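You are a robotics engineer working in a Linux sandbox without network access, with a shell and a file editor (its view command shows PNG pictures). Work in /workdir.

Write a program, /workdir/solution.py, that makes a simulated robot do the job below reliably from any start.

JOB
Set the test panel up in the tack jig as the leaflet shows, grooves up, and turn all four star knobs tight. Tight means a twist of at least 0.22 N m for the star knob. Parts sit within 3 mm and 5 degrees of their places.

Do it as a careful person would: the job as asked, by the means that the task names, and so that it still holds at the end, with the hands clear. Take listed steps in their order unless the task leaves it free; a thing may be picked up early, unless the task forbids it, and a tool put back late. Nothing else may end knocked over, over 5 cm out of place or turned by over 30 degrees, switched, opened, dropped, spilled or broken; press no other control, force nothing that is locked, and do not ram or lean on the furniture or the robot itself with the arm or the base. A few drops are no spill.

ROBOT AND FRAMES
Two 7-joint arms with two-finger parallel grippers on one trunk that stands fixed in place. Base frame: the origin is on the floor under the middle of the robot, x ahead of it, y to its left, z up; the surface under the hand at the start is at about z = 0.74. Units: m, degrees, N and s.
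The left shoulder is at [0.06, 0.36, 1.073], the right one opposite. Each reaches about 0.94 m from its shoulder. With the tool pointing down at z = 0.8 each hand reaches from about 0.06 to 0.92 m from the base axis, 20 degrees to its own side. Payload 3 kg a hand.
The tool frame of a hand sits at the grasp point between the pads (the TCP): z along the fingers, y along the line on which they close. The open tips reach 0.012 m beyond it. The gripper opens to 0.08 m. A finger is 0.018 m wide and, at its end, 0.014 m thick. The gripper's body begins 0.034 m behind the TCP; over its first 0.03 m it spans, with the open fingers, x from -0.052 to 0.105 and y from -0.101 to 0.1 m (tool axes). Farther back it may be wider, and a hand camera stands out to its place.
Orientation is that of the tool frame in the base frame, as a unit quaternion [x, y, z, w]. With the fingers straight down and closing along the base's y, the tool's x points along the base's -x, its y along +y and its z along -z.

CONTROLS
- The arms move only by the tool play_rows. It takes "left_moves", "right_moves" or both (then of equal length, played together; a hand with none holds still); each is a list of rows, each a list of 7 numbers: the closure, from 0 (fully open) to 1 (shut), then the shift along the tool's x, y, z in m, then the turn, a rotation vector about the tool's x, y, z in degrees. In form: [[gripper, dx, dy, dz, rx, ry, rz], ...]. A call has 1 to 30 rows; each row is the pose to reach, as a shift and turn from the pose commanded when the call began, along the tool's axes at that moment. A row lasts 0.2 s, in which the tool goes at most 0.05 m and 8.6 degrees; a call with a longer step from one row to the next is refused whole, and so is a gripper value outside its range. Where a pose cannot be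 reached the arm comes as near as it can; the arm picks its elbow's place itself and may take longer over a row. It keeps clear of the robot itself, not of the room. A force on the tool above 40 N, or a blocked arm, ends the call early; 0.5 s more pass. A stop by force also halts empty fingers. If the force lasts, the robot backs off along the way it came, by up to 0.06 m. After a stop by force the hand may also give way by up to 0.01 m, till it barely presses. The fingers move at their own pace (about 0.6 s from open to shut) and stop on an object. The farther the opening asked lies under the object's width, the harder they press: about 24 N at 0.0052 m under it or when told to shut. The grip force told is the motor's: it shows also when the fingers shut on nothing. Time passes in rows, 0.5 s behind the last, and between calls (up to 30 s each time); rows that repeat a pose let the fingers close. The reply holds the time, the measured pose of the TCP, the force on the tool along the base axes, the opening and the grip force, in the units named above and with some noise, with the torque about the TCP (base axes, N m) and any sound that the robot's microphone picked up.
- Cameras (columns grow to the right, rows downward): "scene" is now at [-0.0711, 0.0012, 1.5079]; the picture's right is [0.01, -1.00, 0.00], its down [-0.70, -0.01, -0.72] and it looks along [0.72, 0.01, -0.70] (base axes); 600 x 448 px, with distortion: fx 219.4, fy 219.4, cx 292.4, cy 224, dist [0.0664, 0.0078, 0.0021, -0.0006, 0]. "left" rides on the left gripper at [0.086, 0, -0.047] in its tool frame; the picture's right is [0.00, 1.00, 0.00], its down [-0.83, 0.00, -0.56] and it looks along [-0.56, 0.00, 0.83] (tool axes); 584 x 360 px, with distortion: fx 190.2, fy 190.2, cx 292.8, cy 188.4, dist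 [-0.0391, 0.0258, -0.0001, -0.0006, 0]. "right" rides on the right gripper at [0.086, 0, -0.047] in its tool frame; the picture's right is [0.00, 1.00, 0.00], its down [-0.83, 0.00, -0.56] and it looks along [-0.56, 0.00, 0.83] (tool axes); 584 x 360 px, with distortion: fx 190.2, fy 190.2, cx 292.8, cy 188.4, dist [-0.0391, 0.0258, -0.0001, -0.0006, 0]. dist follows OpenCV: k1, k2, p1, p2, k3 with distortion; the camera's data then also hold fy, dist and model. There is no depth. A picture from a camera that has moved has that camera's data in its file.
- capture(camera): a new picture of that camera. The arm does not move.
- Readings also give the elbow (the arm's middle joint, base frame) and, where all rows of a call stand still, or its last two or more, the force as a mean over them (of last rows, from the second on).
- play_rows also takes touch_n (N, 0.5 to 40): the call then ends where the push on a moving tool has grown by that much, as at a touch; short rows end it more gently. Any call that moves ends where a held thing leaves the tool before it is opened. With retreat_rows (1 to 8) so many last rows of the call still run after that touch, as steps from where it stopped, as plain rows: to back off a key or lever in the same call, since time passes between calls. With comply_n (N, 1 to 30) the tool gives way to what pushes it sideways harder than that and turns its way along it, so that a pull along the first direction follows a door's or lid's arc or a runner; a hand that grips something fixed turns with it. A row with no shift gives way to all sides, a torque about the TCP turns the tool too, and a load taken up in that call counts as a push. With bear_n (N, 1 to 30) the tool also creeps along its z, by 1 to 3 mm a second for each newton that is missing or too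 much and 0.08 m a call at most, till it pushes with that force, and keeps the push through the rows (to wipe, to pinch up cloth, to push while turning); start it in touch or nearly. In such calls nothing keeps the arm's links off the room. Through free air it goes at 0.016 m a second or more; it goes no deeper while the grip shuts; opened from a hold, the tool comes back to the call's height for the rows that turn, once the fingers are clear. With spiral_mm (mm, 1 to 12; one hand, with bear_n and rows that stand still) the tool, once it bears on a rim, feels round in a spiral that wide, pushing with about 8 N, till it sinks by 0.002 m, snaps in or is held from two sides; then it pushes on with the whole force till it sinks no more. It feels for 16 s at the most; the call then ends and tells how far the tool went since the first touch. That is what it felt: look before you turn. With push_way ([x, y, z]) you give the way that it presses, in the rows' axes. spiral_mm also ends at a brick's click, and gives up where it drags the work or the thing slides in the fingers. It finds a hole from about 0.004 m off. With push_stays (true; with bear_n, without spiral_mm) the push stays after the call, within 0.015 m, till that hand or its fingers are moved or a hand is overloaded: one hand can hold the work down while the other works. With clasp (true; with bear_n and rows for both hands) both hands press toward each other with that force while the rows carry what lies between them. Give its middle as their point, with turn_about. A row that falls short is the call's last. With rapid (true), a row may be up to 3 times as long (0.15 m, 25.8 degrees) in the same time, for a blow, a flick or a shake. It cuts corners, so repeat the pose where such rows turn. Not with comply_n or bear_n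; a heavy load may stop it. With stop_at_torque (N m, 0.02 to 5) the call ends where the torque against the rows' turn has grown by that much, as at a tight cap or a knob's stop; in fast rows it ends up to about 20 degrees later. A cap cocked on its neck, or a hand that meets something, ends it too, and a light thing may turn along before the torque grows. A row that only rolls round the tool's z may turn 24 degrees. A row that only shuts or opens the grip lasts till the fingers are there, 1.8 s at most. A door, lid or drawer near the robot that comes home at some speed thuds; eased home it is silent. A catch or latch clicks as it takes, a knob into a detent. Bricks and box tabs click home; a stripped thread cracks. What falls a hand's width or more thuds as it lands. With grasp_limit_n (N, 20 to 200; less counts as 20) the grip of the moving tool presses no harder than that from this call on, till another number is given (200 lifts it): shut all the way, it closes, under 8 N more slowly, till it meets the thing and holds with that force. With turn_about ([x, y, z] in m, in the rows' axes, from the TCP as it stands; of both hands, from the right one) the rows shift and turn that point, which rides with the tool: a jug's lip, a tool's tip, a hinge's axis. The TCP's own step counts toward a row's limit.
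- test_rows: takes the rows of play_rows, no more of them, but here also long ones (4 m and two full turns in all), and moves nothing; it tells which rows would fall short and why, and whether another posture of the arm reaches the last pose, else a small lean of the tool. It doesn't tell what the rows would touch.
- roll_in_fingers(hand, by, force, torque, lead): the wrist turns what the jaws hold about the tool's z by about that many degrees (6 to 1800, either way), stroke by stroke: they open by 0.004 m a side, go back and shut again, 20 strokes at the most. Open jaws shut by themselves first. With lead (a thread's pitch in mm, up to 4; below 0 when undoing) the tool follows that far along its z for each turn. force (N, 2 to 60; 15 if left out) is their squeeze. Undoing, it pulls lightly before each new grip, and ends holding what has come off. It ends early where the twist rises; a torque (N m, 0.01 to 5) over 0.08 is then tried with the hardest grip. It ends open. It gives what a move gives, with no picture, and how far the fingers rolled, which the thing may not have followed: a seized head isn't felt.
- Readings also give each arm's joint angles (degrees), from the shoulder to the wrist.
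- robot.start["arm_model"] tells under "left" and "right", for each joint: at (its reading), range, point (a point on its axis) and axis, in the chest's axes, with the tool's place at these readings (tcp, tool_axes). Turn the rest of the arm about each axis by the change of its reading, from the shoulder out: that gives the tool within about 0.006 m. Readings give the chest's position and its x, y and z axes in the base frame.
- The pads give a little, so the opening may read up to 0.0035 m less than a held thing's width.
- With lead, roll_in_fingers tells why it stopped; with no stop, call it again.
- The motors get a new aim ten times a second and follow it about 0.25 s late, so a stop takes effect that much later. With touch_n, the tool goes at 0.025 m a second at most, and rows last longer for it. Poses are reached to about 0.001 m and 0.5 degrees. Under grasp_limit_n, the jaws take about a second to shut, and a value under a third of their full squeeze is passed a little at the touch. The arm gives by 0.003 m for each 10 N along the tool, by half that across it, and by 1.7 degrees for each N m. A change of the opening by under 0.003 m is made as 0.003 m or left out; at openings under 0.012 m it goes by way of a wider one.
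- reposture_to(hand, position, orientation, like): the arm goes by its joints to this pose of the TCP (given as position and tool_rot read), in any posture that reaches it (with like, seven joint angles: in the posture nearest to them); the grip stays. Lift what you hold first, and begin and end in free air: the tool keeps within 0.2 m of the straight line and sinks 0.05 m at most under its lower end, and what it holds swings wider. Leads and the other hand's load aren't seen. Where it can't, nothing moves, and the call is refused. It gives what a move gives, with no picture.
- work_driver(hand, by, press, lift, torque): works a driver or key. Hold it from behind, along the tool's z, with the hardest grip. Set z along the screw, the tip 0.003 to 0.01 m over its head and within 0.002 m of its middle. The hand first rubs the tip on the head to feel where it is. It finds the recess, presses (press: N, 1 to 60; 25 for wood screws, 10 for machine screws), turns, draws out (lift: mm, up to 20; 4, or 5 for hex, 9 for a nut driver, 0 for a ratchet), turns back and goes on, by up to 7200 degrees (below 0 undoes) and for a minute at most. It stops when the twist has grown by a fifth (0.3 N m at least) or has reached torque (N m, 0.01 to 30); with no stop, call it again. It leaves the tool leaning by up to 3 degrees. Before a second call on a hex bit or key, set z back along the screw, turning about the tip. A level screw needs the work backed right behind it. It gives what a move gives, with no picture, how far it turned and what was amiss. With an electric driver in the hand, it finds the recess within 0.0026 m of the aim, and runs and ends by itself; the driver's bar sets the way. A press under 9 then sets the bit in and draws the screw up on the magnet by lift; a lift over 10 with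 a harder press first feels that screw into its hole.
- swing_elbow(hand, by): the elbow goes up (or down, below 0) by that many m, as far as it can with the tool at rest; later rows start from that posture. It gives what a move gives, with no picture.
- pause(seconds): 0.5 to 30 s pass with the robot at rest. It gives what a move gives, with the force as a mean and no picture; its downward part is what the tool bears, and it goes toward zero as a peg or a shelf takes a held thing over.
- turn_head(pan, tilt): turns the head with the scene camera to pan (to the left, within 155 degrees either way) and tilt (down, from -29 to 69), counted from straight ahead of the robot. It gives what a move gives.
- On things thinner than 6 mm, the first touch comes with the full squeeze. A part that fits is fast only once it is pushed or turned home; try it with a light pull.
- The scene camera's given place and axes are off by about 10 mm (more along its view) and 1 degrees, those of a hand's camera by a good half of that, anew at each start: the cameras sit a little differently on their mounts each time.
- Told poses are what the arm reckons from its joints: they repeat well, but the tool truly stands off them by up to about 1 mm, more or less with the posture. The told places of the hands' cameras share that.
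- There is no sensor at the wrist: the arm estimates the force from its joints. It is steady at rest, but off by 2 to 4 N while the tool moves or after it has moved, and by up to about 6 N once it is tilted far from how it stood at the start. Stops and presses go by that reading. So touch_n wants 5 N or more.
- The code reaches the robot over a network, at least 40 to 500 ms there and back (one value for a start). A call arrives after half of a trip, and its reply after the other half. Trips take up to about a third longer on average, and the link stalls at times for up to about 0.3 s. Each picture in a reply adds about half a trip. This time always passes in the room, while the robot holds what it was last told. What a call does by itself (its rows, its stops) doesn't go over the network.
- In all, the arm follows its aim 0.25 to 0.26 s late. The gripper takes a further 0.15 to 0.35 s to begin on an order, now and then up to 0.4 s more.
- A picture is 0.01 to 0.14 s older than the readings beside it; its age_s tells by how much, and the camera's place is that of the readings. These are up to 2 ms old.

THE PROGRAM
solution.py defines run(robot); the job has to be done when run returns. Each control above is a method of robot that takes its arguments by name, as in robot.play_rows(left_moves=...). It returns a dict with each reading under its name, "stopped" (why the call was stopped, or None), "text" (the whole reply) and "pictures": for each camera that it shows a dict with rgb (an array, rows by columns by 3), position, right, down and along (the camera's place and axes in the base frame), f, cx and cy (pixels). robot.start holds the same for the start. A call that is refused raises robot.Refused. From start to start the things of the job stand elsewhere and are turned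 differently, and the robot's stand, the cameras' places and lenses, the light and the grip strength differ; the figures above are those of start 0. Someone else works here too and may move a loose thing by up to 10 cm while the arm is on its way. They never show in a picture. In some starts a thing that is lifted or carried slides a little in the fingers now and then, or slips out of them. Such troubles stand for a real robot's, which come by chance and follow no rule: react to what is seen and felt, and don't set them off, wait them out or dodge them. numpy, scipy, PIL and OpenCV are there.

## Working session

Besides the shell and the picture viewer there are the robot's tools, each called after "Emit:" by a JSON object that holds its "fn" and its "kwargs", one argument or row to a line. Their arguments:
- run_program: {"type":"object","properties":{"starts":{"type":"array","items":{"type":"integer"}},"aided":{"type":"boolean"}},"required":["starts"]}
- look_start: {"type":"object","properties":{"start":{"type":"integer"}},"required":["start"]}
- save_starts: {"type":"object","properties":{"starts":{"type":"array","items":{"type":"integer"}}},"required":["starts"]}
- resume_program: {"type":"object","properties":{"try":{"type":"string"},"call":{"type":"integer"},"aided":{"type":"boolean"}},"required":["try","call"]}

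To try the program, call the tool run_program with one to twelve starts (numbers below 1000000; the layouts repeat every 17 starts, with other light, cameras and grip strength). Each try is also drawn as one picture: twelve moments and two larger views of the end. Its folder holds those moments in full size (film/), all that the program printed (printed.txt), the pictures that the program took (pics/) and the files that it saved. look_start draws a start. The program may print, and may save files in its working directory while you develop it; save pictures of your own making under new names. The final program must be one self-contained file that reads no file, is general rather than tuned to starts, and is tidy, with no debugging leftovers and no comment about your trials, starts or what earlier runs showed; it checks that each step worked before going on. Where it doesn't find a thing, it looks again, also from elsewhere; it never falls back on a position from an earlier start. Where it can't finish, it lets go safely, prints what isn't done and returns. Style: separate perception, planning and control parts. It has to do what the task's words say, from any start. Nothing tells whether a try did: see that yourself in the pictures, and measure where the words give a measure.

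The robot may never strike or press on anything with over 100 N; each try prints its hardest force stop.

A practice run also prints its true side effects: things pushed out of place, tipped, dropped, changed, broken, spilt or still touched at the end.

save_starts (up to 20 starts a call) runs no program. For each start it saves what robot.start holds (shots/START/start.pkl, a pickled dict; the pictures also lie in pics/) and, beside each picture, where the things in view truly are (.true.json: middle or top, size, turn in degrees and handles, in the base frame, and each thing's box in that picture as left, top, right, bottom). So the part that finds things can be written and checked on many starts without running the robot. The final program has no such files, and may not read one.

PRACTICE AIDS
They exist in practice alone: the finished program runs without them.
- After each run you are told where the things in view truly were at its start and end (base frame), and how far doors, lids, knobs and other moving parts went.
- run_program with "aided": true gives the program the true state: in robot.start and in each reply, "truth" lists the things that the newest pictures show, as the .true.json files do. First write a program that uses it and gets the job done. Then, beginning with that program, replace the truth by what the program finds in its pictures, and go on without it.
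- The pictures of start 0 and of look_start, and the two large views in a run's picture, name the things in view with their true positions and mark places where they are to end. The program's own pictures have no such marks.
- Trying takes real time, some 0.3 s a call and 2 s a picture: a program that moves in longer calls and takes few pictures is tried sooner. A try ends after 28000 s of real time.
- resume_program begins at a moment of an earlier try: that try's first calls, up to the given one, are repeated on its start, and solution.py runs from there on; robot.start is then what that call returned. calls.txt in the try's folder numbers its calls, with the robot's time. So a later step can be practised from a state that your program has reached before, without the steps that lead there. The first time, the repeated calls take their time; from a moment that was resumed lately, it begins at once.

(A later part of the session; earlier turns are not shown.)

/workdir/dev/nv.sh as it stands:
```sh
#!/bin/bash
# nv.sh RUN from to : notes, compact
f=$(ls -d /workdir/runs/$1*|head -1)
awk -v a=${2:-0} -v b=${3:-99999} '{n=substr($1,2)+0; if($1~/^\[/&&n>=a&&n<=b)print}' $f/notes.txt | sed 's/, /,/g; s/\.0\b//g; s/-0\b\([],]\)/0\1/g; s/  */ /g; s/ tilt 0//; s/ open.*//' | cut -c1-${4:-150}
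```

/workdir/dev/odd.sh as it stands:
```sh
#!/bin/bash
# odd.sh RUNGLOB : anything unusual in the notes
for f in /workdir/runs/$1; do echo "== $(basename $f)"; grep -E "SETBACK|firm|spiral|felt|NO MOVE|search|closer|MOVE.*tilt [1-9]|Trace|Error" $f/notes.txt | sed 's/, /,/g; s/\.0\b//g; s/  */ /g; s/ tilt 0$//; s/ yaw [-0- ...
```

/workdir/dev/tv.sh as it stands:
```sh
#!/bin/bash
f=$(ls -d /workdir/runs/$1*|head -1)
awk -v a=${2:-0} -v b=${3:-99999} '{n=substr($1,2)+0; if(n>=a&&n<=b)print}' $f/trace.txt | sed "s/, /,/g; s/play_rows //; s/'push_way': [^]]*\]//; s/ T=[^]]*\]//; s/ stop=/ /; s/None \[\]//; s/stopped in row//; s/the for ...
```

Emit:
{"fn": "run_program", "kwargs": {
  "starts": [84,85,86,87,88,89,90,91,92,93,94,95],
  "aided": true
}}

```text
start 84: the program ran to its end; ended at 1991 s after 665 calls; force stops 2, the hardest at 40 N; side effects: none; picture: runs/039_start84/film.png
truly, at the start (base frame, m): stop pin middle [0.746, -0.162, 0.77], turned -83.0 degrees; stop pin middle [0.752, -0.213, 0.77], turned -83.0 degrees; stop pin middle [0.759, -0.265, 0.77], turned -83.0 degrees; stop pin middle [0.765, -0.316, 0.77], turned -83.0 degrees; backing bar middle [0.586, 0.291, 0.747], turned -90.0 degrees; sill plank middle [0.907, 0.369, 0.759], turned -74.0 degrees; clamp bar middle [0.837, -0.276, 0.746], turned -87.0 degrees; backing bar middle [0.627, 0.303, 0.747], turned -92.0 degrees; sill plank middle [0.698, 0.293, 0.759], turned 84.0 degrees; clamp bar middle [0.906, -0.226, 0.746], turned -84.0 degrees; middle plank middle [0.797, 0.347, 0.751], turned -98.0 degrees; run-off tab middle [0.566, -0.101, 0.758], turned -91.0 degrees; run-off tab middle [0.605, -0.158, 0.758], turned -127.0 degrees; run-off tab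 middle [0.567, -0.242, 0.758], turned -95.0 degrees; run-off tab middle [0.614, -0.355, 0.758], turned -112.0 degrees; star knob middle [0.668, -0.166, 0.753], turned -5.0 degrees
truly, at the end (base frame, m): stop pin middle [0.839, 0.1, 0.768], turned -41.0 degrees; stop pin middle [0.671, 0.0, 0.768], turned 44.0 degrees; stop pin middle [0.671, 0.1, 0.768], turned 45.0 degrees; stop pin middle [0.839, 0.0, 0.768], turned 41.0 degrees; sill plank middle [0.801, 0.05, 0.794], turned -90.0 degrees; clamp bar middle [0.816, 0.05, 0.819], turned -90.0 degrees; sill plank middle [0.707, 0.05, 0.794], turned 90.0 degrees; clamp bar middle [0.693, 0.05, 0.819], turned 90.0 degrees; middle plank middle [0.754, 0.049, 0.786], turned -90.0 degrees; run-off tab middle [0.777, 0.146, 0.778], turned 90.0 degrees; run-off tab middle [0.733, -0.046, 0.778], turned 90.0 degrees; run-off tab middle [0.733, 0.146, 0.778], turned 90.0 degrees; run-off tab middle [0.777, -0.046, 0.778], turned 90.0 degrees; star knob middle [0.816, 0.15, 0.838], turned -74.0 degrees; star knob middle [0.694, 0.15, 0.838], turned -78.0 degrees; star knob middle [0.694, -0.05, 0.838], turned 1.0 degrees
Setback: the clamp bar isn't between the pads as it should be
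The panel is set up and all four knobs are tight.

start 85: the program ran to its end; ended at 1982 s after 645 calls; force stops 0; side effects: none; picture: runs/039_start85/film.png
truly, at the start (base frame, m): stop pin middle [0.743, -0.17, 0.77], turned -82.0 degrees; stop pin middle [0.75, -0.221, 0.77], turned -82.0 degrees; stop pin middle [0.758, -0.273, 0.77], turned -82.0 degrees; stop pin middle [0.765, -0.324, 0.77], turned -82.0 degrees; backing bar middle [0.571, 0.332, 0.747], turned -81.0 degrees; sill plank middle [0.893, 0.319, 0.759], turned -104.0 degrees; clamp bar middle [0.82, -0.27, 0.746], turned -93.0 degrees; backing bar middle [0.618, 0.307, 0.747], turned -91.0 degrees; sill plank middle [0.677, 0.298, 0.759], turned 96.0 degrees; clamp bar middle [0.927, -0.268, 0.746], turned -84.0 degrees; middle plank middle [0.797, 0.366, 0.751], turned -94.0 degrees; run-off tab middle [0.591, -0.084, 0.758], turned -72.0 degrees; run-off tab middle [0.563, -0.179, 0.758], turned -92.0 degrees; run-off tab middle [0.587, -0.27, 0.758], turned -86.0 degrees; run-off tab middle [0.621, -0.331, 0.758], turned -94.0 degrees; star knob middle [0.642, -0.153, 0.753], turned -8.0 degrees
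truly, at the end (base frame, m): stop pin middle [0.839, 0.1, 0.768], turned -48.0 degrees; stop pin middle [0.671, 0.0, 0.768], turned 44.0 degrees; stop pin middle [0.671, 0.1, 0.768], turned 39.0 degrees; stop pin middle [0.839, 0.0, 0.768], turned 40.0 degrees; sill plank middle [0.802, 0.049, 0.794], turned -90.0 degrees; clamp bar middle [0.816, 0.05, 0.819], turned 90.0 degrees; sill plank middle [0.708, 0.051, 0.794], turned 90.0 degrees; clamp bar middle [0.693, 0.049, 0.819], turned -90.0 degrees; middle plank middle [0.755, 0.05, 0.786], turned -90.0 degrees; run-off tab middle [0.777, 0.146, 0.778], turned -90.0 degrees; run-off tab middle [0.733, 0.146, 0.778], turned -90.0 degrees; run-off tab middle [0.777, -0.046, 0.778], turned 90.0 degrees; run-off tab middle [0.733, -0.046, 0.778], turned -90.0 degrees; star knob middle [0.816, 0.15, 0.838], turned -63.0 degrees; star knob middle [0.694, -0.05, 0.838], turned 60.0 degrees; star knob middle [0.816, -0.05, 0.838], turned 22.0 degrees
Setback: the grip missed the star knob
The panel is set up and all four knobs are tight.

start 86: the program ran to its end; ended at 2035 s after 701 calls; force stops 0; side effects: none; picture: runs/039_start86/film.png
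truly, at the start (base frame, m): stop pin middle [0.735, -0.222, 0.77], turned -81.0 degrees; stop pin middle [0.744, -0.273, 0.77], turned -81.0 degrees; stop pin middle [0.752, -0.324, 0.77], turned -81.0 degrees; stop pin middle [0.76, -0.376, 0.77], turned -81.0 degrees; backing bar middle [0.585, 0.33, 0.747], turned -96.0 degrees; sill plank middle [0.907, 0.375, 0.759], turned -103.0 degrees; clamp bar middle [0.832, -0.289, 0.746], turned -92.0 degrees; backing bar middle [0.633, 0.34, 0.747], turned -90.0 degrees; sill plank middle [0.691, 0.313, 0.759], turned 95.0 degrees; clamp bar middle [0.901, -0.299, 0.746], turned -80.0 degrees; middle plank middle [0.768, 0.3, 0.751], turned -88.0 degrees; run-off tab middle [0.605, -0.125, 0.758], turned -100.0 degrees; run-off tab middle [0.573, -0.201, 0.758], turned -106.0 degrees; run-off tab middle [0.623, -0.238, 0.758], turned -77.0 degrees; run-off tab middle [0.595, -0.362, 0.758], turned -97.0 degrees; star knob middle [0.572, -0.071, 0.753], turned 9.0 degrees
truly, at the end (base frame, m): stop pin middle [0.839, 0.1, 0.768], turned -104.0 degrees; stop pin middle [0.67, 0.0, 0.768], turned 39.0 degrees; stop pin middle [0.839, 0.0, 0.768], turned 37.0 degrees; stop pin middle [0.67, 0.1, 0.768], turned 50.0 degrees; sill plank middle [0.802, 0.05, 0.794], turned -90.0 degrees; clamp bar middle [0.817, 0.05, 0.819], turned 90.0 degrees; sill plank middle [0.706, 0.05, 0.794], turned 90.0 degrees; clamp bar middle [0.694, 0.05, 0.819], turned -90.0 degrees; middle plank middle [0.754, 0.05, 0.786], turned 90.0 degrees; run-off tab middle [0.777, 0.146, 0.778], turned 90.0 degrees; run-off tab middle [0.733, 0.146, 0.778], turned 90.0 degrees; run-off tab middle [0.777, -0.046, 0.778], turned 90.0 degrees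; run-off tab middle [0.733, -0.046, 0.778], turned -90.0 degrees; star knob middle [0.816, 0.15, 0.838], turned -24.0 degrees; star knob middle [0.694, 0.15, 0.838], turned -80.0 degrees; star knob middle [0.816, -0.05, 0.838], turned -60.0 degrees
Setback: the sill plank isn't where it was
The panel is set up and all four knobs are tight.

start 87: the program ran to its end; ended at 2009 s after 648 calls; force stops 1, the hardest at 40 N; side effects: none; picture: runs/039_start87/film.png
truly, at the start (base frame, m): stop pin middle [0.765, -0.187, 0.77], turned -85.0 degrees; stop pin middle [0.77, -0.239, 0.77], turned -85.0 degrees; stop pin middle [0.774, -0.291, 0.77], turned -85.0 degrees; stop pin middle [0.778, -0.343, 0.77], turned -85.0 degrees; backing bar middle [0.583, 0.382, 0.747], turned -85.0 degrees; sill plank middle [0.931, 0.276, 0.759], turned -90.0 degrees; clamp bar middle [0.833, -0.241, 0.746], turned -91.0 degrees; backing bar middle [0.636, 0.269, 0.747], turned -100.0 degrees; sill plank middle [0.712, 0.32, 0.759], turned 92.0 degrees; clamp bar middle [0.881, -0.284, 0.746], turned -92.0 degrees; middle plank middle [0.82, 0.334, 0.751], turned -114.0 degrees; run-off tab middle [0.594, -0.13, 0.758], turned -102.0 degrees; run-off tab middle [0.575, -0.226, 0.758], turned -82.0 degrees; run-off tab middle [0.605, -0.298, 0.758], turned -101.0 degrees; run-off tab middle [0.735, -0.427, 0.758], turned -99.0 degrees; star knob middle [0.593, -0.054, 0.753], turned -26.0 degrees
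truly, at the end (base frame, m): stop pin middle [0.84, 0.1, 0.768], turned -120.0 degrees; stop pin middle [0.839, 0.0, 0.768], turned 29.0 degrees; stop pin middle [0.671, 0.0, 0.768], turned 38.0 degrees; stop pin middle [0.67, 0.1, 0.768], turned 46.0 degrees; sill plank middle [0.803, 0.05, 0.794], turned -90.0 degrees; clamp bar middle [0.816, 0.05, 0.819], turned 90.0 degrees; sill plank middle [0.708, 0.05, 0.794], turned 90.0 degrees; clamp bar middle [0.694, 0.05, 0.819], turned 90.0 degrees; middle plank middle [0.755, 0.05, 0.786], turned -90.0 degrees; run-off tab middle [0.777, 0.146, 0.778], turned 90.0 degrees; run-off tab middle [0.733, 0.146, 0.778], turned 90.0 degrees; run-off tab middle [0.733, -0.046, 0.778], turned -89.0 degrees; run-off tab middle [0.777, -0.046, 0.778], turned 90.0 degrees; star knob middle [0.816, 0.15, 0.838], turned -142.0 degrees; star knob middle [0.694, 0.15, 0.838], turned -74.0 degrees; star knob middle [0.816, -0.05, 0.838], turned -60.0 degrees
The panel is set up and all four knobs are tight.

start 88: the program ran to its end; ended at 2080 s after 702 calls; force stops 0; side effects: none; picture: runs/039_start88/film.png
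truly, at the start (base frame, m): stop pin middle [0.766, -0.166, 0.77], turned -98.0 degrees; stop pin middle [0.758, -0.217, 0.77], turned -98.0 degrees; stop pin middle [0.75, -0.268, 0.77], turned -98.0 degrees; stop pin middle [0.743, -0.32, 0.77], turned -98.0 degrees; backing bar middle [0.578, 0.382, 0.747], turned -91.0 degrees; sill plank middle [0.908, 0.366, 0.759], turned -71.0 degrees; clamp bar middle [0.837, -0.245, 0.746], turned -85.0 degrees; backing bar middle [0.626, 0.324, 0.747], turned -90.0 degrees; sill plank middle [0.684, 0.289, 0.759], turned 92.0 degrees; clamp bar middle [0.906, -0.254, 0.746], turned -81.0 degrees; middle plank middle [0.787, 0.326, 0.751], turned -94.0 degrees; run-off tab middle [0.606, -0.169, 0.758], turned -94.0 degrees; run-off tab middle [0.617, -0.237, 0.758], turned -105.0 degrees; run-off tab middle [0.605, -0.308, 0.758], turned -66.0 degrees; run-off tab middle [0.713, -0.413, 0.758], turned -66.0 degrees; star knob middle [0.661, -0.158, 0.753], turned 6.0 degrees
truly, at the end (base frame, m): stop pin middle [0.839, 0.1, 0.768], turned -119.0 degrees; stop pin middle [0.839, 0.0, 0.768], turned 9.0 degrees; stop pin middle [0.67, 0.1, 0.768], turned 23.0 degrees; stop pin middle [0.67, 0.0, 0.768], turned 27.0 degrees; sill plank middle [0.803, 0.051, 0.794], turned -90.0 degrees; clamp bar middle [0.816, 0.05, 0.819], turned -90.0 degrees; sill plank middle [0.707, 0.05, 0.794], turned 90.0 degrees; clamp bar middle [0.693, 0.05, 0.819], turned -90.0 degrees; middle plank middle [0.755, 0.05, 0.786], turned -90.0 degrees; run-off tab middle [0.777, 0.146, 0.778], turned -90.0 degrees; run-off tab middle [0.733, 0.146, 0.778], turned 90.0 degrees; run-off tab middle [0.733, -0.045, 0.778], turned -90.0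 degrees; run-off tab middle [0.777, -0.046, 0.778], turned 90.0 degrees; star knob middle [0.816, 0.15, 0.838], turned -75.0 degrees; star knob middle [0.816, -0.05, 0.838], turned -59.0 degrees; star knob middle [0.694, -0.05, 0.838], turned 0.0 degrees
Setback: the grip missed the run-off tab
Setback: the far sill plank doesn't sit right
The panel is set up and all four knobs are tight.

start 89: the program ran to its end; ended at 1869 s after 621 calls; force stops 0; side effects: none; picture: runs/039_start89/film.png
truly, at the start (base frame, m): stop pin middle [0.746, -0.221, 0.77], turned -79.0 degrees; stop pin middle [0.756, -0.272, 0.77], turned -79.0 degrees; stop pin middle [0.766, -0.323, 0.77], turned -79.0 degrees; stop pin middle [0.776, -0.374, 0.77], turned -79.0 degrees; backing bar middle [0.588, 0.227, 0.747], turned -81.0 degrees; sill plank middle [0.91, 0.359, 0.759], turned -65.0 degrees; clamp bar middle [0.833, -0.274, 0.746], turned -87.0 degrees; backing bar middle [0.639, 0.363, 0.747], turned -91.0 degrees; sill plank middle [0.702, 0.331, 0.759], turned 99.0 degrees; clamp bar middle [0.884, -0.275, 0.746], turned -89.0 degrees; middle plank middle [0.789, 0.38, 0.751], turned -87.0 degrees; run-off tab middle [0.577, -0.099, 0.758], turned -124.0 degrees; run-off tab middle [0.569, -0.157, 0.758], turned -99.0 degrees; run-off tab middle [0.578, -0.222, 0.758], turned -78.0 degrees; run-off tab middle [0.583, -0.33, 0.758], turned -68.0 degrees; star knob middle [0.69, -0.138, 0.753], turned -16.0 degrees
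truly, at the end (base frame, m): stop pin middle [0.84, 0.1, 0.768], turned -111.0 degrees; stop pin middle [0.839, 0.0, 0.768], turned 32.0 degrees; stop pin middle [0.67, 0.1, 0.768], turned 52.0 degrees; stop pin middle [0.67, 0.0, 0.768], turned 53.0 degrees; sill plank middle [0.802, 0.051, 0.794], turned -90.0 degrees; clamp bar middle [0.816, 0.051, 0.819], turned -90.0 degrees; sill plank middle [0.707, 0.05, 0.794], turned 90.0 degrees; clamp bar middle [0.693, 0.05, 0.819], turned -90.0 degrees; middle plank middle [0.754, 0.05, 0.786], turned -90.0 degrees; run-off tab middle [0.733, 0.146, 0.778], turned -90.0 degrees; run-off tab middle [0.733, -0.046, 0.778], turned -90.0 degrees; run-off tab middle [0.777, 0.146, 0.778], turned -90.0 degrees; run-off tab middle [0.777, -0.046, 0.778], turned 90.0 degrees; star knob middle [0.694, 0.15, 0.838], turned -77.0 degrees; star knob middle [0.816, 0.15, 0.838], turned -125.0 degrees; star knob middle [0.816, -0.05, 0.838], turned 1.0 degrees
The panel is set up and all four knobs are tight.

start 90: the program ran to its end; ended at 2074 s after 629 calls; force stops 0; side effects: none; picture: runs/039_start90/film.png
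truly, at the start (base frame, m): stop pin middle [0.763, -0.164, 0.77], turned -97.0 degrees; stop pin middle [0.756, -0.216, 0.77], turned -97.0 degrees; stop pin middle [0.75, -0.267, 0.77], turned -97.0 degrees; stop pin middle [0.743, -0.319, 0.77], turned -97.0 degrees; backing bar middle [0.574, 0.374, 0.747], turned -80.0 degrees; sill plank middle [0.883, 0.335, 0.759], turned -81.0 degrees; clamp bar middle [0.841, -0.236, 0.746], turned -87.0 degrees; backing bar middle [0.64, 0.369, 0.747], turned -96.0 degrees; sill plank middle [0.703, 0.34, 0.759], turned 91.0 degrees; clamp bar middle [0.913, -0.196, 0.746], turned -101.0 degrees; middle plank middle [0.783, 0.291, 0.751], turned -97.0 degrees; run-off tab middle [0.614, -0.168, 0.758], turned -74.0 degrees; run-off tab middle [0.62, -0.233, 0.758], turned -101.0 degrees; run-off tab middle [0.622, -0.285, 0.758], turned -101.0 degrees; run-off tab middle [0.692, -0.424, 0.758], turned -60.0 degrees; star knob middle [0.595, -0.108, 0.753], turned 19.0 degrees
truly, at the end (base frame, m): stop pin middle [0.839, 0.1, 0.768], turned -131.0 degrees; stop pin middle [0.67, 0.1, 0.768], turned 23.0 degrees; stop pin middle [0.839, 0.0, 0.768], turned 20.0 degrees; stop pin middle [0.67, 0.0, 0.768], turned 35.0 degrees; sill plank middle [0.802, 0.049, 0.794], turned -90.0 degrees; clamp bar middle [0.816, 0.05, 0.819], turned 90.0 degrees; sill plank middle [0.707, 0.049, 0.794], turned 90.0 degrees; clamp bar middle [0.693, 0.05, 0.819], turned 90.0 degrees; middle plank middle [0.755, 0.049, 0.786], turned 90.0 degrees; run-off tab middle [0.777, 0.145, 0.778], turned 89.0 degrees; run-off tab middle [0.733, 0.145, 0.778], turned 90.0 degrees; run-off tab middle [0.733, -0.047, 0.779], turned -90.0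 degrees; run-off tab middle [0.777, -0.046, 0.778], turned 90.0 degrees; star knob middle [0.816, 0.15, 0.838], turned -14.0 degrees; star knob middle [0.816, -0.05, 0.838], turned -60.0 degrees; star knob middle [0.694, -0.05, 0.838], turned 0.0 degrees
Setback: the grip missed the run-off tab
The panel is set up and all four knobs are tight.

start 91: the program ran to its end; ended at 1975 s after 610 calls; force stops 0; side effects: none; picture: runs/039_start91/film.png
truly, at the start (base frame, m): stop pin middle [0.73, -0.201, 0.77], turned -89.0 degrees; stop pin middle [0.731, -0.253, 0.77], turned -89.0 degrees; stop pin middle [0.732, -0.305, 0.77], turned -89.0 degrees; stop pin middle [0.732, -0.357, 0.77], turned -89.0 degrees; backing bar middle [0.578, 0.357, 0.747], turned -99.0 degrees; sill plank middle [0.894, 0.337, 0.759], turned -87.0 degrees; clamp bar middle [0.813, -0.282, 0.746], turned -86.0 degrees; backing bar middle [0.643, 0.375, 0.747], turned -95.0 degrees; sill plank middle [0.7, 0.336, 0.759], turned 89.0 degrees; clamp bar middle [0.917, -0.218, 0.746], turned -76.0 degrees; middle plank middle [0.801, 0.37, 0.751], turned -105.0 degrees; run-off tab middle [0.575, -0.058, 0.758], turned -93.0 degrees; run-off tab middle [0.736, -0.144, 0.758], turned -86.0 degrees; run-off tab middle [0.591, -0.203, 0.758], turned -97.0 degrees; run-off tab middle [0.578, -0.382, 0.758], turned -103.0 degrees; star knob middle [0.593, -0.114, 0.753], turned -5.0 degrees
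truly, at the end (base frame, m): stop pin middle [0.839, 0.1, 0.768], turned -103.0 degrees; stop pin middle [0.67, 0.0, 0.768], turned 42.0 degrees; stop pin middle [0.84, 0.0, 0.768], turned 36.0 degrees; stop pin middle [0.67, 0.1, 0.768], turned 38.0 degrees; sill plank middle [0.802, 0.051, 0.794], turned -90.0 degrees; clamp bar middle [0.816, 0.05, 0.819], turned -90.0 degrees; sill plank middle [0.706, 0.05, 0.794], turned 90.0 degrees; clamp bar middle [0.693, 0.05, 0.819], turned -90.0 degrees; middle plank middle [0.754, 0.05, 0.786], turned -90.0 degrees; run-off tab middle [0.733, 0.146, 0.778], turned -90.0 degrees; run-off tab middle [0.733, -0.046, 0.778], turned -90.0 degrees; run-off tab middle [0.777, 0.146, 0.778], turned -90.0 degrees; run-off tab middle [0.777, -0.046, 0.778], turned 90.0 degrees; star knob middle [0.816, 0.15, 0.838], turned -14.0 degrees; star knob middle [0.694, -0.05, 0.838], turned 1.0 degrees; star knob middle [0.694, 0.15, 0.838], turned -75.0 degrees
The panel is set up and all four knobs are tight.

start 92: the program ran to its end; ended at 2019 s after 637 calls; force stops 0; side effects: none; picture: runs/039_start92/film.png
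truly, at the start (base frame, m): stop pin middle [0.743, -0.161, 0.77], turned -85.0 degrees; stop pin middle [0.748, -0.213, 0.77], turned -85.0 degrees; stop pin middle [0.753, -0.265, 0.77], turned -85.0 degrees; stop pin middle [0.758, -0.317, 0.77], turned -85.0 degrees; backing bar middle [0.586, 0.31, 0.747], turned -96.0 degrees; sill plank middle [0.921, 0.27, 0.759], turned -86.0 degrees; clamp bar middle [0.829, -0.267, 0.746], turned -91.0 degrees; backing bar middle [0.642, 0.316, 0.747], turned -95.0 degrees; sill plank middle [0.711, 0.339, 0.759], turned 86.0 degrees; clamp bar middle [0.89, -0.145, 0.746], turned -95.0 degrees; middle plank middle [0.806, 0.362, 0.751], turned -99.0 degrees; run-off tab middle [0.576, -0.145, 0.758], turned -114.0 degrees; run-off tab middle [0.624, -0.218, 0.758], turned -95.0 degrees; run-off tab middle [0.577, -0.278, 0.758], turned -55.0 degrees; run-off tab middle [0.583, -0.375, 0.758], turned -87.0 degrees; star knob middle [0.594, -0.047, 0.753], turned -28.0 degrees
truly, at the end (base frame, m): stop pin middle [0.84, 0.1, 0.768], turned -53.0 degrees; stop pin middle [0.839, 0.0, 0.768], turned 27.0 degrees; stop pin middle [0.67, 0.0, 0.768], turned 36.0 degrees; stop pin middle [0.67, 0.1, 0.768], turned 43.0 degrees; sill plank middle [0.802, 0.05, 0.794], turned -90.0 degrees; clamp bar middle [0.816, 0.05, 0.819], turned 90.0 degrees; sill plank middle [0.706, 0.049, 0.794], turned 90.0 degrees; clamp bar middle [0.693, 0.05, 0.819], turned 90.0 degrees; middle plank middle [0.754, 0.049, 0.786], turned -90.0 degrees; run-off tab middle [0.777, 0.146, 0.778], turned 90.0 degrees; run-off tab middle [0.733, 0.146, 0.778], turned 90.0 degrees; run-off tab middle [0.777, -0.046, 0.778], turned 90.0 degrees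; run-off tab middle [0.733, -0.046, 0.778], turned -90.0 degrees; star knob middle [0.816, 0.15, 0.838], turned -148.0 degrees; star knob middle [0.694, 0.15, 0.838], turned -75.0 degrees; star knob middle [0.694, -0.05, 0.838], turned 0.0 degrees
The panel is set up and all four knobs are tight.

start 93: the program ran to its end; ended at 2203 s after 722 calls; force stops 0; side effects: none; picture: runs/039_start93/film.png
truly, at the start (base frame, m): stop pin middle [0.76, -0.2, 0.77], turned -94.0 degrees; stop pin middle [0.756, -0.252, 0.77], turned -94.0 degrees; stop pin middle [0.753, -0.304, 0.77], turned -94.0 degrees; stop pin middle [0.75, -0.356, 0.77], turned -94.0 degrees; backing bar middle [0.56, 0.3, 0.747], turned -92.0 degrees; sill plank middle [0.925, 0.267, 0.759], turned -90.0 degrees; clamp bar middle [0.817, -0.24, 0.746], turned -90.0 degrees; backing bar middle [0.617, 0.292, 0.747], turned -86.0 degrees; sill plank middle [0.687, 0.365, 0.759], turned 84.0 degrees; clamp bar middle [0.915, -0.234, 0.746], turned -81.0 degrees; middle plank middle [0.815, 0.376, 0.751], turned -99.0 degrees; run-off tab middle [0.59, -0.038, 0.758], turned -92.0 degrees; run-off tab middle [0.585, -0.24, 0.758], turned -58.0 degrees; run-off tab middle [0.61, -0.294, 0.758], turned -91.0 degrees; run-off tab middle [0.616, -0.41, 0.758], turned -80.0 degrees; star knob middle [0.64, -0.153, 0.753], turned 15.0 degrees
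truly, at the end (base frame, m): stop pin middle [0.84, 0.1, 0.768], turned -109.0 degrees; stop pin middle [0.671, 0.0, 0.768], turned 29.0 degrees; stop pin middle [0.839, 0.0, 0.768], turned 30.0 degrees; stop pin middle [0.671, 0.1, 0.768], turned 39.0 degrees; sill plank middle [0.803, 0.051, 0.794], turned -90.0 degrees; clamp bar middle [0.816, 0.05, 0.819], turned -90.0 degrees; sill plank middle [0.707, 0.051, 0.794], turned 90.0 degrees; clamp bar middle [0.694, 0.049, 0.819], turned -90.0 degrees; middle plank middle [0.755, 0.051, 0.786], turned -90.0 degrees; run-off tab middle [0.777, 0.146, 0.779], turned 90.0 degrees; run-off tab middle [0.733, 0.146, 0.778], turned 90.0 degrees; run-off tab middle [0.733, -0.046, 0.778], turned -91.0 degrees; run-off tab middle [0.777, -0.045, 0.778], turned 90.0 degrees; star knob middle [0.816, 0.15, 0.838], turned 34.0 degrees; star knob middle [0.694, -0.05, 0.838], turned 1.0 degrees; star knob middle [0.694, 0.15, 0.838], turned -55.0 degrees
The panel is set up and all four knobs are tight.

start 94: the program ran to its end; ended at 2236 s after 698 calls; force stops 0; side effects: none; picture: runs/039_start94/film.png
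truly, at the start (base frame, m): stop pin middle [0.739, -0.194, 0.77], turned -81.0 degrees; stop pin middle [0.747, -0.245, 0.77], turned -81.0 degrees; stop pin middle [0.754, -0.297, 0.77], turned -81.0 degrees; stop pin middle [0.762, -0.348, 0.77], turned -81.0 degrees; backing bar middle [0.557, 0.351, 0.747], turned -89.0 degrees; sill plank middle [0.898, 0.295, 0.759], turned -104.0 degrees; clamp bar middle [0.835, -0.262, 0.746], turned -90.0 degrees; backing bar middle [0.612, 0.297, 0.747], turned -91.0 degrees; sill plank middle [0.702, 0.368, 0.759], turned 97.0 degrees; clamp bar middle [0.912, -0.148, 0.746], turned -100.0 degrees; middle plank middle [0.794, 0.308, 0.751], turned -89.0 degrees; run-off tab middle [0.617, -0.15, 0.758], turned -93.0 degrees; run-off tab middle [0.567, -0.173, 0.758], turned -72.0 degrees; run-off tab middle [0.574, -0.286, 0.758], turned -62.0 degrees; run-off tab middle [0.607, -0.4, 0.758], turned -68.0 degrees; star knob middle [0.678, -0.166, 0.753], turned 6.0 degrees
truly, at the end (base frame, m): stop pin middle [0.839, 0.1, 0.768], turned -117.0 degrees; stop pin middle [0.67, 0.1, 0.768], turned 40.0 degrees; stop pin middle [0.671, 0.0, 0.768], turned 44.0 degrees; stop pin middle [0.84, 0.0, 0.768], turned 46.0 degrees; sill plank middle [0.803, 0.05, 0.794], turned -90.0 degrees; clamp bar middle [0.817, 0.049, 0.819], turned 90.0 degrees; sill plank middle [0.708, 0.049, 0.794], turned 90.0 degrees; clamp bar middle [0.693, 0.05, 0.819], turned -90.0 degrees; middle plank middle [0.755, 0.05, 0.786], turned -90.0 degrees; run-off tab middle [0.733, 0.146, 0.778], turned 90.0 degrees; run-off tab middle [0.777, 0.146, 0.778], turned -90.0 degrees; run-off tab middle [0.733, -0.046, 0.778], turned -90.0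 degrees; run-off tab middle [0.777, -0.046, 0.778], turned 90.0 degrees; star knob middle [0.816, 0.15, 0.838], turned -77.0 degrees; star knob middle [0.694, 0.15, 0.838], turned -16.0 degrees; star knob middle [0.694, -0.05, 0.838], turned 0.0 degrees
Setback: the grip missed the star knob
Setback: the star knob slipped out of the fingers
The panel is set up and all four knobs are tight.

start 95: the program ran to its end; ended at 1892 s after 612 calls; force stops 0; side effects: none; picture: runs/039_start95/film.png
truly, at the start (base frame, m): stop pin middle [0.771, -0.146, 0.77], turned -94.0 degrees; stop pin middle [0.767, -0.197, 0.77], turned -94.0 degrees; stop pin middle [0.763, -0.249, 0.77], turned -94.0 degrees; stop pin middle [0.759, -0.301, 0.77], turned -94.0 degrees; backing bar middle [0.58, 0.323, 0.747], turned -100.0 degrees; sill plank middle [0.898, 0.308, 0.759], turned -84.0 degrees; clamp bar middle [0.821, -0.275, 0.746], turned -90.0 degrees; backing bar middle [0.646, 0.388, 0.747], turned -93.0 degrees; sill plank middle [0.712, 0.319, 0.759], turned 86.0 degrees; clamp bar middle [0.91, -0.193, 0.746], turned -86.0 degrees; middle plank middle [0.801, 0.306, 0.751], turned -80.0 degrees; run-off tab middle [0.583, -0.062, 0.758], turned -121.0 degrees; run-off tab middle [0.621, -0.225, 0.758], turned -78.0 degrees; run-off tab middle [0.595, -0.28, 0.758], turned -93.0 degrees; run-off tab middle [0.616, -0.365, 0.758], turned -55.0 degrees; star knob middle [0.657, -0.155, 0.753], turned -29.0 degrees
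truly, at the end (base frame, m): stop pin middle [0.839, 0.1, 0.768], turned -130.0 degrees; stop pin middle [0.671, 0.0, 0.768], turned 32.0 degrees; stop pin middle [0.67, 0.1, 0.768], turned 30.0 degrees; stop pin middle [0.839, 0.0, 0.768], turned 33.0 degrees; sill plank middle [0.802, 0.05, 0.794], turned -90.0 degrees; clamp bar middle [0.817, 0.05, 0.819], turned -90.0 degrees; sill plank middle [0.707, 0.05, 0.794], turned 90.0 degrees; clamp bar middle [0.693, 0.049, 0.819], turned -90.0 degrees; middle plank middle [0.755, 0.05, 0.786], turned -90.0 degrees; run-off tab middle [0.777, 0.146, 0.778], turned 90.0 degrees; run-off tab middle [0.733, 0.146, 0.778], turned 90.0 degrees; run-off tab middle [0.733, -0.046, 0.778], turned -90.0 degrees; run-off tab middle [0.777, -0.046, 0.778], turned 90.0 degrees; star knob middle [0.816, 0.15, 0.838], turned -77.0 degrees; star knob middle [0.694, 0.15, 0.838], turned -73.0 degrees; star knob middle [0.816, -0.05, 0.838], turned 0.0 degrees
The panel is set up and all four knobs are tight.
```

```bash
cd /workdir/dev; for r in 84 87; do grep -n "stop=" /workdir/runs/039_start$r/trace.txt | grep -v "stop=None" | grep -vE "touch|changed|sank|torque|spiral" | cut -c1-330; done; ./odd.sh 039_start88 130 | grep -B3 -A4 "sit right"
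```

```text
230:[320] t=717.4 play_rows right n=23 {'bear_n': 18.0, 'push_way': [-0.4054869207122556, -0.0011600255205614536, 0.9141001102024244]} p=[913.1, -244.7, 767.3] F=[3.3, 2.8, 2.7] T=[-0.12, 0.39, -0.06] open=0.0598 grip=0.1 j=[-3, 81, 24, 42, -34, 36, -166] stop=stopped in row 8 (right hand): the force on the tool passed its limit
235:[327] t=726.9 play_rows right n=20 {'bear_n': 18.0, 'push_way': [-0.40738167477244663, 0.001109650460105062, 0.9132573239429579]} p=[915.9, -241.5, 767.4] F=[-0.6, 2.4, 3.5] T=[0.07, 0.2, -0.07] open=0.0598 grip=0.2 j=[-1, 84, 24, 37, -32, 38, -168] stop=stopped in row 6 (right hand): the force on the tool passed its limit a
234:[316] t=765.2 play_rows right n=15 {'bear_n': 18.0, 'push_way': [-0.4051631853916509, -7.203327937507081e-05, 0.9142443809039775]} p=[885.9, -282.9, 766.5] F=[-0.2, 1.5, 1.8] T=[-0.19, 0.04, 0.1] open=0.0601 grip=1.0 j=[-7, 70, 18, 62, -36, 28, -153] stop=stopped in row 6 (right hand): the force on the tool passed its limit 
[147] SETBACK the grip missed the run-off tab
[155] search run-off tab [605.3,-307.8,757.6] at [600.2,-208.5,757.6] 0 0.53 true [-0.2,-0.5,0.4]
[163] closer run-off tab [600.2,-208.5,757.6] at [599.9,-208.7,757.6] 0 0.61 true [0.1,-0.3,0.4]
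[241] SETBACK the far sill plank doesn't sit right
[249] search sill plank [802.1,49.9,793.1] at [803.9,51.3,793.1] 0 0.75 true [0.1,-0.3,0.9]
[374] firm [0.1,0,5.4] [-0.7 -0.5 0.2]
[375] spiral [-1,-1.1,0] [-0.6 -1.8 -1.8] : it sank and bears again,or is
[399] firm [0.4,0.4,11.4] [-0.9 -0.7 -2.7]
```

```bash
cd /workdir/dev; ./nv.sh 039_start84 310 345 130; ./tv.sh 039_start84 317 334 160;  ./nv.sh 039_start87 310 325 130; ./tv.sh 039_start87 313 318 160; ./nv.sh 039_start88 228 262 130
```

```text
[310] lower [0.4,-0.2,0.2] [-0.2 -1.9 -4.6]
[313] sits the far clamp bar 1 0.94 [-0.3,0.2,0] [0,0,-0.2] true [-0.5,0,0] yaw 0
[313] DRAG clamp bar [907,-226,739.7] [-77.6,-68.1,0] lean 24 t=697
[317] sight 0.93 [-1.7,-0.5,0] [0,0,0.1] true [0.6,0.7,0.3] yaw 0.2
[322] dragged 0.9 [-0.2,5,0] [0,0,-0.1]
[322] DRAG clamp bar [909,-240.1,739.7] [-80.6,-38.2,0] lean 24 t=719
[324] sight 0.93 [0.2,0.2,0] [0,0,0.1] true [-0.2,-0.1,0.3] yaw 0.2
[329] dragged 0.86 [-2.1,1.5,0] [0,0,0.1]
[329] DRAG clamp bar [910.3,-240.5,739.7] [-77.4,-68.3,0] lean 30 t=729
[331] sight 0.86 [-0.1,0.2,0] [0,0,0] true [0.8,0.4,0.3] yaw 0.1
[336] dragged 0.51 [3.3,-6.5,0] [0,0,-2.5]
[336] FIT the near clamp bar right 0.8 [0,0.8,15.4] lean 10 t=742
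[338] sight 0.72 [0.6,0.8,0] [0,0,0] true [-1.4,19.2,0.3] yaw -0.4
[345] SETBACK the clamp bar isn't between the pads as it should be
[318] t=713.6 right n=4 p=[908.3,-225.7,775.3] F=[2.2,2.3,0.5] open=0.0598 grip=0.1 j=[-2,80,23,44,-34,37,-164] 
[319] t=715.4 right n=7 {'touch_n': 7} p=[908.4,-226.0,767.2] F=[1.6,0.1,1.4] open=0.0598 grip=0.2 j=[-1,81,23,42,-34,37,-165]  6 (right): touch
[320] t=717.4 right n=23 {'bear_n': 18.0,} p=[913.1,-244.7,767.3] F=[3.3,2.8,2.7] open=0.0598 grip=0.1 j=[-3,81,24,42,-34,36,-166]  8 (right): the force on the 
[321] t=719.4 right n=7 p=[913.3,-244.5,816.7] F=[1.0,2.6,3.3] open=0.0598 grip=0.2 j=[-5,73,24,50,-34,37,-165] 
[323] t=721.7 right n=5 p=[912.1,-239.8,816.6] F=[3.2,1.4,-0.3] open=0.0598 grip=0.1 j=[-4,74,24,49,-33,38,-165] 
[325] t=723.2 right n=4 p=[912.9,-240.0,773.6] F=[1.0,0.6,2.0] open=0.0598 grip=0.1 j=[-2,81,24,41,-33,38,-167] 
[326] t=725.1 right n=7 {'touch_n': 7} p=[913.2,-239.3,767.2] F=[2.8,-1.5,0.7] open=0.0598 grip=0.0 j=[-2,82,23,40,-33,38,-167]  7 (right): touch
[327] t=726.9 right n=20 {'bear_n': 18.0,} p=[915.9,-241.5,767.4] F=[-0.6,2.4,3.5] open=0.0598 grip=0.2 j=[-1,84,24,37,-32,38,-168]  6 (right): the force on the
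[328] t=728.8 right n=7 p=[915.8,-241.0,817.0] F=[1.9,1.2,0.4] open=0.0598 grip=0.0 j=[-4,75,24,47,-33,38,-166] 
[330] t=731.1 right n=5 p=[912.3,-240.3,815.9] F=[3.4,2.2,1.4] open=0.0598 grip=0.0 j=[-5,71,22,56,-36,28,-160] 
[332] t=732.6 right n=4 p=[911.8,-240.7,774.6] F=[3.8,1.0,1.6] open=0.0598 grip=0.1 j=[-4,77,20,52,-36,26,-161] 
[333] t=734.4 right n=7 {'touch_n': 7} p=[912.2,-240.3,767.5] F=[2.1,1.1,1.5] open=0.0598 grip=0.0 j=[-4,78,20,50,-36,26,-161]  6 (right): touch
[334] t=739.7 right n=24 {'bear_n': 18.0,} p=[838.8,-307.7,767.5] F=[8.8,1.5,18.1] open=0.0598 grip=0.1 j=[-11,61,14,84,-43,8,-152] 
[313] sight 0.86 [-0.4,-1.4,0] [0,0,-0.2] true [0.1,0.7,0.1] yaw -0.4
[318] dragged 0.81 [-1,-0.3,0] [0,0,0.1]
[318] DRAG clamp bar [881.5,-283.1,739.9] [-35.2,30.9,0] lean 24 t=767
[320] sight 0.78 [0.2,0.1,0] [0,0,0] true [-0.7,1,0.1] yaw -0.6
[325] dragged 0.78 [-4.5,-1.7,0] [0,0,0.1]
[325] FIT the near clamp bar right 1.4 [0,1.3,16] lean 16 t=780
[314] t=761.3 right n=4 p=[884.0,-284.3,773.7] F=[0.4,0.2,-0.1] open=0.0601 grip=0.0 j=[-7,69,19,63,-36,29,-154] 
[315] t=763.4 right n=7 {'touch_n': 7} p=[884.1,-284.2,766.8] F=[0.1,0.2,-0.1] open=0.0601 grip=0.0 j=[-7,70,19,62,-36,28,-153]  7 (right): touch
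[316] t=765.2 right n=15 {'bear_n': 18.0,} p=[885.9,-282.9,766.5] F=[-0.2,1.5,1.8] open=0.0601 grip=1.0 j=[-7,70,18,62,-36,28,-153]  6 (right): the force on the
[317] t=767.2 right n=7 p=[885.6,-283.0,816.1] F=[1.8,0.6,-2.2] open=0.0601 grip=0.0 j=[-8,64,20,67,-36,30,-153] 
[229] slide [0.9,0.7,0.2] [ 1.5 -0.9 7.1]
[232] sits the far sill plank 1 0.62 [2.3,1.4,0] [0,0,0.2] true [1.5,1,0] yaw 0
[240] sits the far sill plank 4 0.74 [2.2,1.7,0] [0,0,0.1] true [1.5,1,0] yaw 0
[241] SETBACK the far sill plank doesn't sit right
[249] review stop pin 0.49 [-2.3,-1.1,0] [0,0,2]
[249] search sill plank [802.1,49.9,793.1] at [803.9,51.3,793.1] 0 0.75 true [0.1,-0.3,0.9] yaw 0.2
[249] sits the far left run-off tab 4 0.75 [0.6,0.7,0] [0,0,-0.4] true [0,0,-0.5] yaw 0
[249] sits the near left run-off tab 4 0.73 [-0.2,-0.1,0] [0,0,-0.5] true [0,0,-0.5] yaw 0
[249] sits the far right run-off tab 4 0.69 [0,0.6,0] [0,0,0] true [0,0,-0.5] yaw 0
[249] sits the near right run-off tab 4 0.72 [-0.1,0.7,0] [0,0,-0.3] true [0,1,-0.5] yaw 0
[249] sits the middle plank 4 0.78 [0.1,0.6,0] [0,0,0] true [0,0,0] yaw 0
[249] sits the near sill plank 4 0.71 [1,-0.8,0] [0,0,0] true [-1.5,0,0] yaw 0
[249] sits the far sill plank 4 0.73 [2.2,1.6,0] [0,0,0.1] true [1.5,1,0] yaw 0
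[249] MOVE stop pin right 0 [764.6,-166.1,768.6]>0 lean 8>8 w 22 to [584.6,50.6,739.1] t=554
[252] sight 0.77 [1.2,-0.7,0] [0,0,-0.1] true [0.1,-0.5,1.4] yaw -8.5
[258] slide -1
[258] held [0,0,0] [0,0,0] true [0.7,-0.5,1.1] yaw -8.9
[259] set down 0.1
[261] FIT the far left stop pin left 7.4 [-1.8,0,54.8] lean 14 t=588
```

```bash
cd /workdir/dev; for w in 120 125 130; do echo $w $(cat src/*.py | grep -v "^\s*note" | awk -v w=$w 'length>w' | wc -l); done; python -m black --version 2>&1 | head -1; grep -n '' src/*.py | grep -v "note(" | awk -F: '{l=$0; sub(/^[^:]*:[^:]*:/,"",l); if(length(l)>120) print substr($1,5,2)":"$2":"l}' | head -60
```

```text
120 100
125 60
130 29
python3.13: No module named black
10:240:        """For each of the BEARINGS: an even sample of the edge points seen from there, and the length that each stands for."""
10:246:            samples.append(np.random.default_rng(0).permutation(np.resize(np.random.default_rng(1).permutation(index), 160)))
20:137:        up = max((pose.R @ (rest @ symmetry).R[2] for rest in self.rests for symmetry in self.symmetries), key=lambda up: up[2])
40:28:        return min(np.linalg.norm((self.pose @ symmetry)(corners) - pose(corners), axis=1).max() for symmetry in self.kind.symmetries)
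40:48:            share, clear = np.moveaxis(view.sample(view.project(points), np.dstack([view.colours[colour], view.clear])), -1, 0)
40:115:            sets = [EdgeSet(view, JIG.model, nudged(jig, x), (), plate_edges, True).search_colour(reach, JIG.colour) for view in views]
40:118:            sets = [EdgeSet(view, JIG.model, nudged(jig, x), (), jig_edges).search(reach, JIG_POLARITY) for view in views]
40:185:    return max((fit_upright(kind, pose, views, others, by_colour) for by_colour in (True, False)), key=lambda fit: fit.score)
40:191:    return sum((view.shows(tops, [thing.body, *others]) & (np.linalg.norm(tops - view.pose.p, axis=1) < 0.3)).mean() > 0.6
45:20:        beside = [cv2.warpAffine(strength, np.array([[1, 0, k * cos], [0, 1, k * sin]]), grey.shape[::-1]) for k in (1, -1, 3, -3)]
45:46:        alike = np.array([False] + [TINTS[thing.kind.colour] == TINTS[kind.colour] for thing in known])[np.argmin(ranges, axis=0)]
45:50:        self.fill = np.array([np.minimum(view.colours[kind.colour] - 0.5, 0.5 - 0.5 * alike), 2 * view.colours["brass"] - 0.7])
45:54:            _, spot, _ = self.trace(model.points[model.sharp][None], model.tangents[model.sharp][None], thing.pose.R[None], thing.pose.p[None])
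45:57:        self.explained = np.array([cv2.dilate(layer, cv2.getStructuringElement(cv2.MORPH_ELLIPSE, (7, 7))) for layer in self.explained])
45:78:        """For edge points at many poses: whose each visible one is, its direction and pixel, and its pixels per metre."""
45:88:        """For many poses: the pixels of edge that speak for the part there, less those against, and the most there could be."""
45:100:        seen, rows, columns = self.sees((np.einsum("nij,nj->ni", R[owner], points[index]) + p[owner] - self.eye.p) @ self.eye.R)
45:102:        fill = np.bincount(owner[seen], self.fill[on_hub.astype(int), rows, columns], len(p)) / (np.bincount(owner[seen], minlength=len(p)) + 1)
45:131:        return (np.clip(points[..., 0] / self.CELL, 0, 749).astype(int), np.clip((points[..., 1] + 1) / self.CELL, 0, 999).astype(int))
45:179:    R = (Rotation.from_rotvec(UP * rng.uniform(0, 2 * np.pi, (count, 1))) * Rotation.from_rotvec(tilts)).as_matrix() @ rests
45:184:    for width, points, keep, size in ((4, 48, 300, 0.006), (4, 48, 200, 0.004), (2.5, 64, 120, 0.003), (2.5, 64, 80, 0.002),
45:220:    return level if level.angle_to(pose) < 14 and np.linalg.norm(level(corners) - pose(corners), axis=1).max() < 0.0045 else pose
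45:238:    """A bar's outline is the same upside down: a clamp bar then counts as upright, and a backing bar is told by its groove."""
45:258:    found.pose = next((hint for hint in hints if found.distance_to(hint) < 0.003), None) or squared_up(kind, found.pose, terrain)
45:263:    """The likeliest part of this kind over these spots; it scores higher if the search for upright parts finds the same."""
45:274:    """The pose of a backing bar or tab at its place if an edge has caught on the low frame there; it takes several views to tell."""
45:277:    tipped = [place.turned(axis, sign * 12, place(kind.middle)).raised(0.0025) for axis in place.R.T[:2] for sign in SIGNS if kind is TAB]
45:284:    """A part that plainly sits at or on one of these places in the jig, or None. Only a plank can sit level some way off it."""
45:285:    fits = [(best_fit((kind,), place, views, others), place) for place in places if is_in_sight(Thing(kind, place), views, others)]
47:25:    return sides.search(reach, floor=2.0), end.search_colour(reach, kind.colour) if kind is BACKING else end.search(reach, floor=2.0)
47:54:    """The pose of a part that may have slid down between the pads; a slide smaller than one picture can tell is left out."""
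50:42:        """The sine of the angle by which the tool points below the forearm's line; above it the wrist would flip over."""
50:45:        corner = np.arccos(np.clip((length ** 2 + self.FOREARM ** 2 - self.UPPER_ARM ** 2) / (2 * length * self.FOREARM), -1, 1))
50:69:        """A cost for standing at this pose: near the stretch, near the wrist's limits, or near where a move has failed."""
52:47:    patch = np.stack(np.meshgrid(np.linspace(-0.009, 0.009, 19), [0], np.linspace(-0.007, 0.012, 20)), -1).reshape(-1, 3)
52:60:        x, tip, top, width = {BACKING: (0, 2.5, 15, 18), MIDDLE: (0, 2.5, 11, 54), SILL: (14, 24, 38, 22), CLAMP: (0, 2, 12, 22)}[kind]
52:70:                for tip in (35, 38, 41, 43, 45) for lean in (12, 0, -8, -14, -20, -24) for x in ((0, -1.5, -3) if lean < -10 else (0,))]
52:72:        rows = [(0, 0, 13, 26, 0, lean, 34, (lean / 15) ** 2 + AWKWARD * (abs(lean) > 10)) for lean in (0, -8, -12, -16, -20, 8, 12)]
52:73:    made = [grip_at(kind, *mm(x, y, tip, top), yaw, lean, width * MM, cost) for x, y, tip, top, yaw, lean, width, cost in rows]
52:79:    """Grips from all round, for a part that may lie any way. Each closes along one of the part's axes, through a point."""
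52:81:    lines = {TAB: [(X, 26, (0, y, z)) for y in (0, 4) for z in (18, 25, 11)] + [(Y, 30, (x, 0, z)) for x in (0, 4) for z in (18, 25, 11)]
52:88:             MIDDLE: [(axis, width, (x, y, z)) for axis, width, x, z in ((X, 54, 0, 6), (X, 44, 0, 18), (Z, 22, 12, 11)) for y in (0, -20, 20)],
52:96:        made.append(Grip(tool, width * MM, np.sum((tool((0, 0, 0.0025)) - kind.middle) ** 2) / 0.02 ** 2 + (depth - 2.5) / 8))
52:101:    """The (pose, cost) options, best first, among these poses of a part at which this grip keeps the hand off the table."""
52:113:    """The (poses, cost) from which a part settles into this rest: as it is or, if it is steady there, a little tipped."""
52:117:    return [([pose @ symmetry for pose in poses for symmetry in kind.symmetries], cost) for poses, cost in (([rest], 0), (tipped, 1))]
52:121:    """The yaws at which to put a part down. On its side it is to lie crosswise, as the hand leans best to the left or right."""
52:130:    """Ways to set both finger tips on a long part, one behind the other along it; off its middle they reach it from farther."""
52:134:    for yaw, lean, (x, z), end in itertools.product((0, 180), (0, -12, -24, -30, -35, -40, -44, -48, 12, 24, 30, 34), spots, (0, -1, 1)):
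52:144:    """Ways to set both finger tips on the leading upper edge of a long part; none if a pull there would only slide it."""
52:175:        return self.points[(np.abs(self.points[:, 0] - point[0]) < radius) & (np.abs(self.points[:, 1] - point[1]) < radius)]
52:197:        return np.clip(points[..., 0] * 200, 0, 299).astype(int), np.clip(points[..., 1] * 200 + 200, 0, 399).astype(int)
52:200:        """Waypoints of the way, straight or by a detour's places, on which the body clears everything and hangs lowest."""
52:201:        count = int((np.linalg.norm(goal.p - start.p) + 0.2 * bool(detours)) / 0.007 + reach.turning(start, goal) / 5) + 3
52:222:        tools = next(tools for _, bent, tools in sorted(ways, key=lambda way: way[0]) if not bent or all(map(reach.allows, tools)))
54:13:    """A part is taken up and left in a slot or, with no slot, on the table. It may lie off the planned pose by `slack`."""
54:91:            if slot.kind is thing.kind and thing.distance_to(place) < (0.0027 if slot.kind in (MIDDLE, SILL) else 0.0035):
54:98:        on_jig = (np.abs(self.jig.pose.inv()(thing.pose(thing.kind.model.cloud))[:, :2]) < JIG.half - 0.003).all(1).any()
54:107:        return np.min([np.linalg.norm(spots[..., :2] - reach.shoulder[:2], axis=-1) for reach in self.reaches.values()], axis=0)
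54:110:        """How bad it is to lose a part from this height over these spots: it may leave the table or the reach, or hit the jig."""
```

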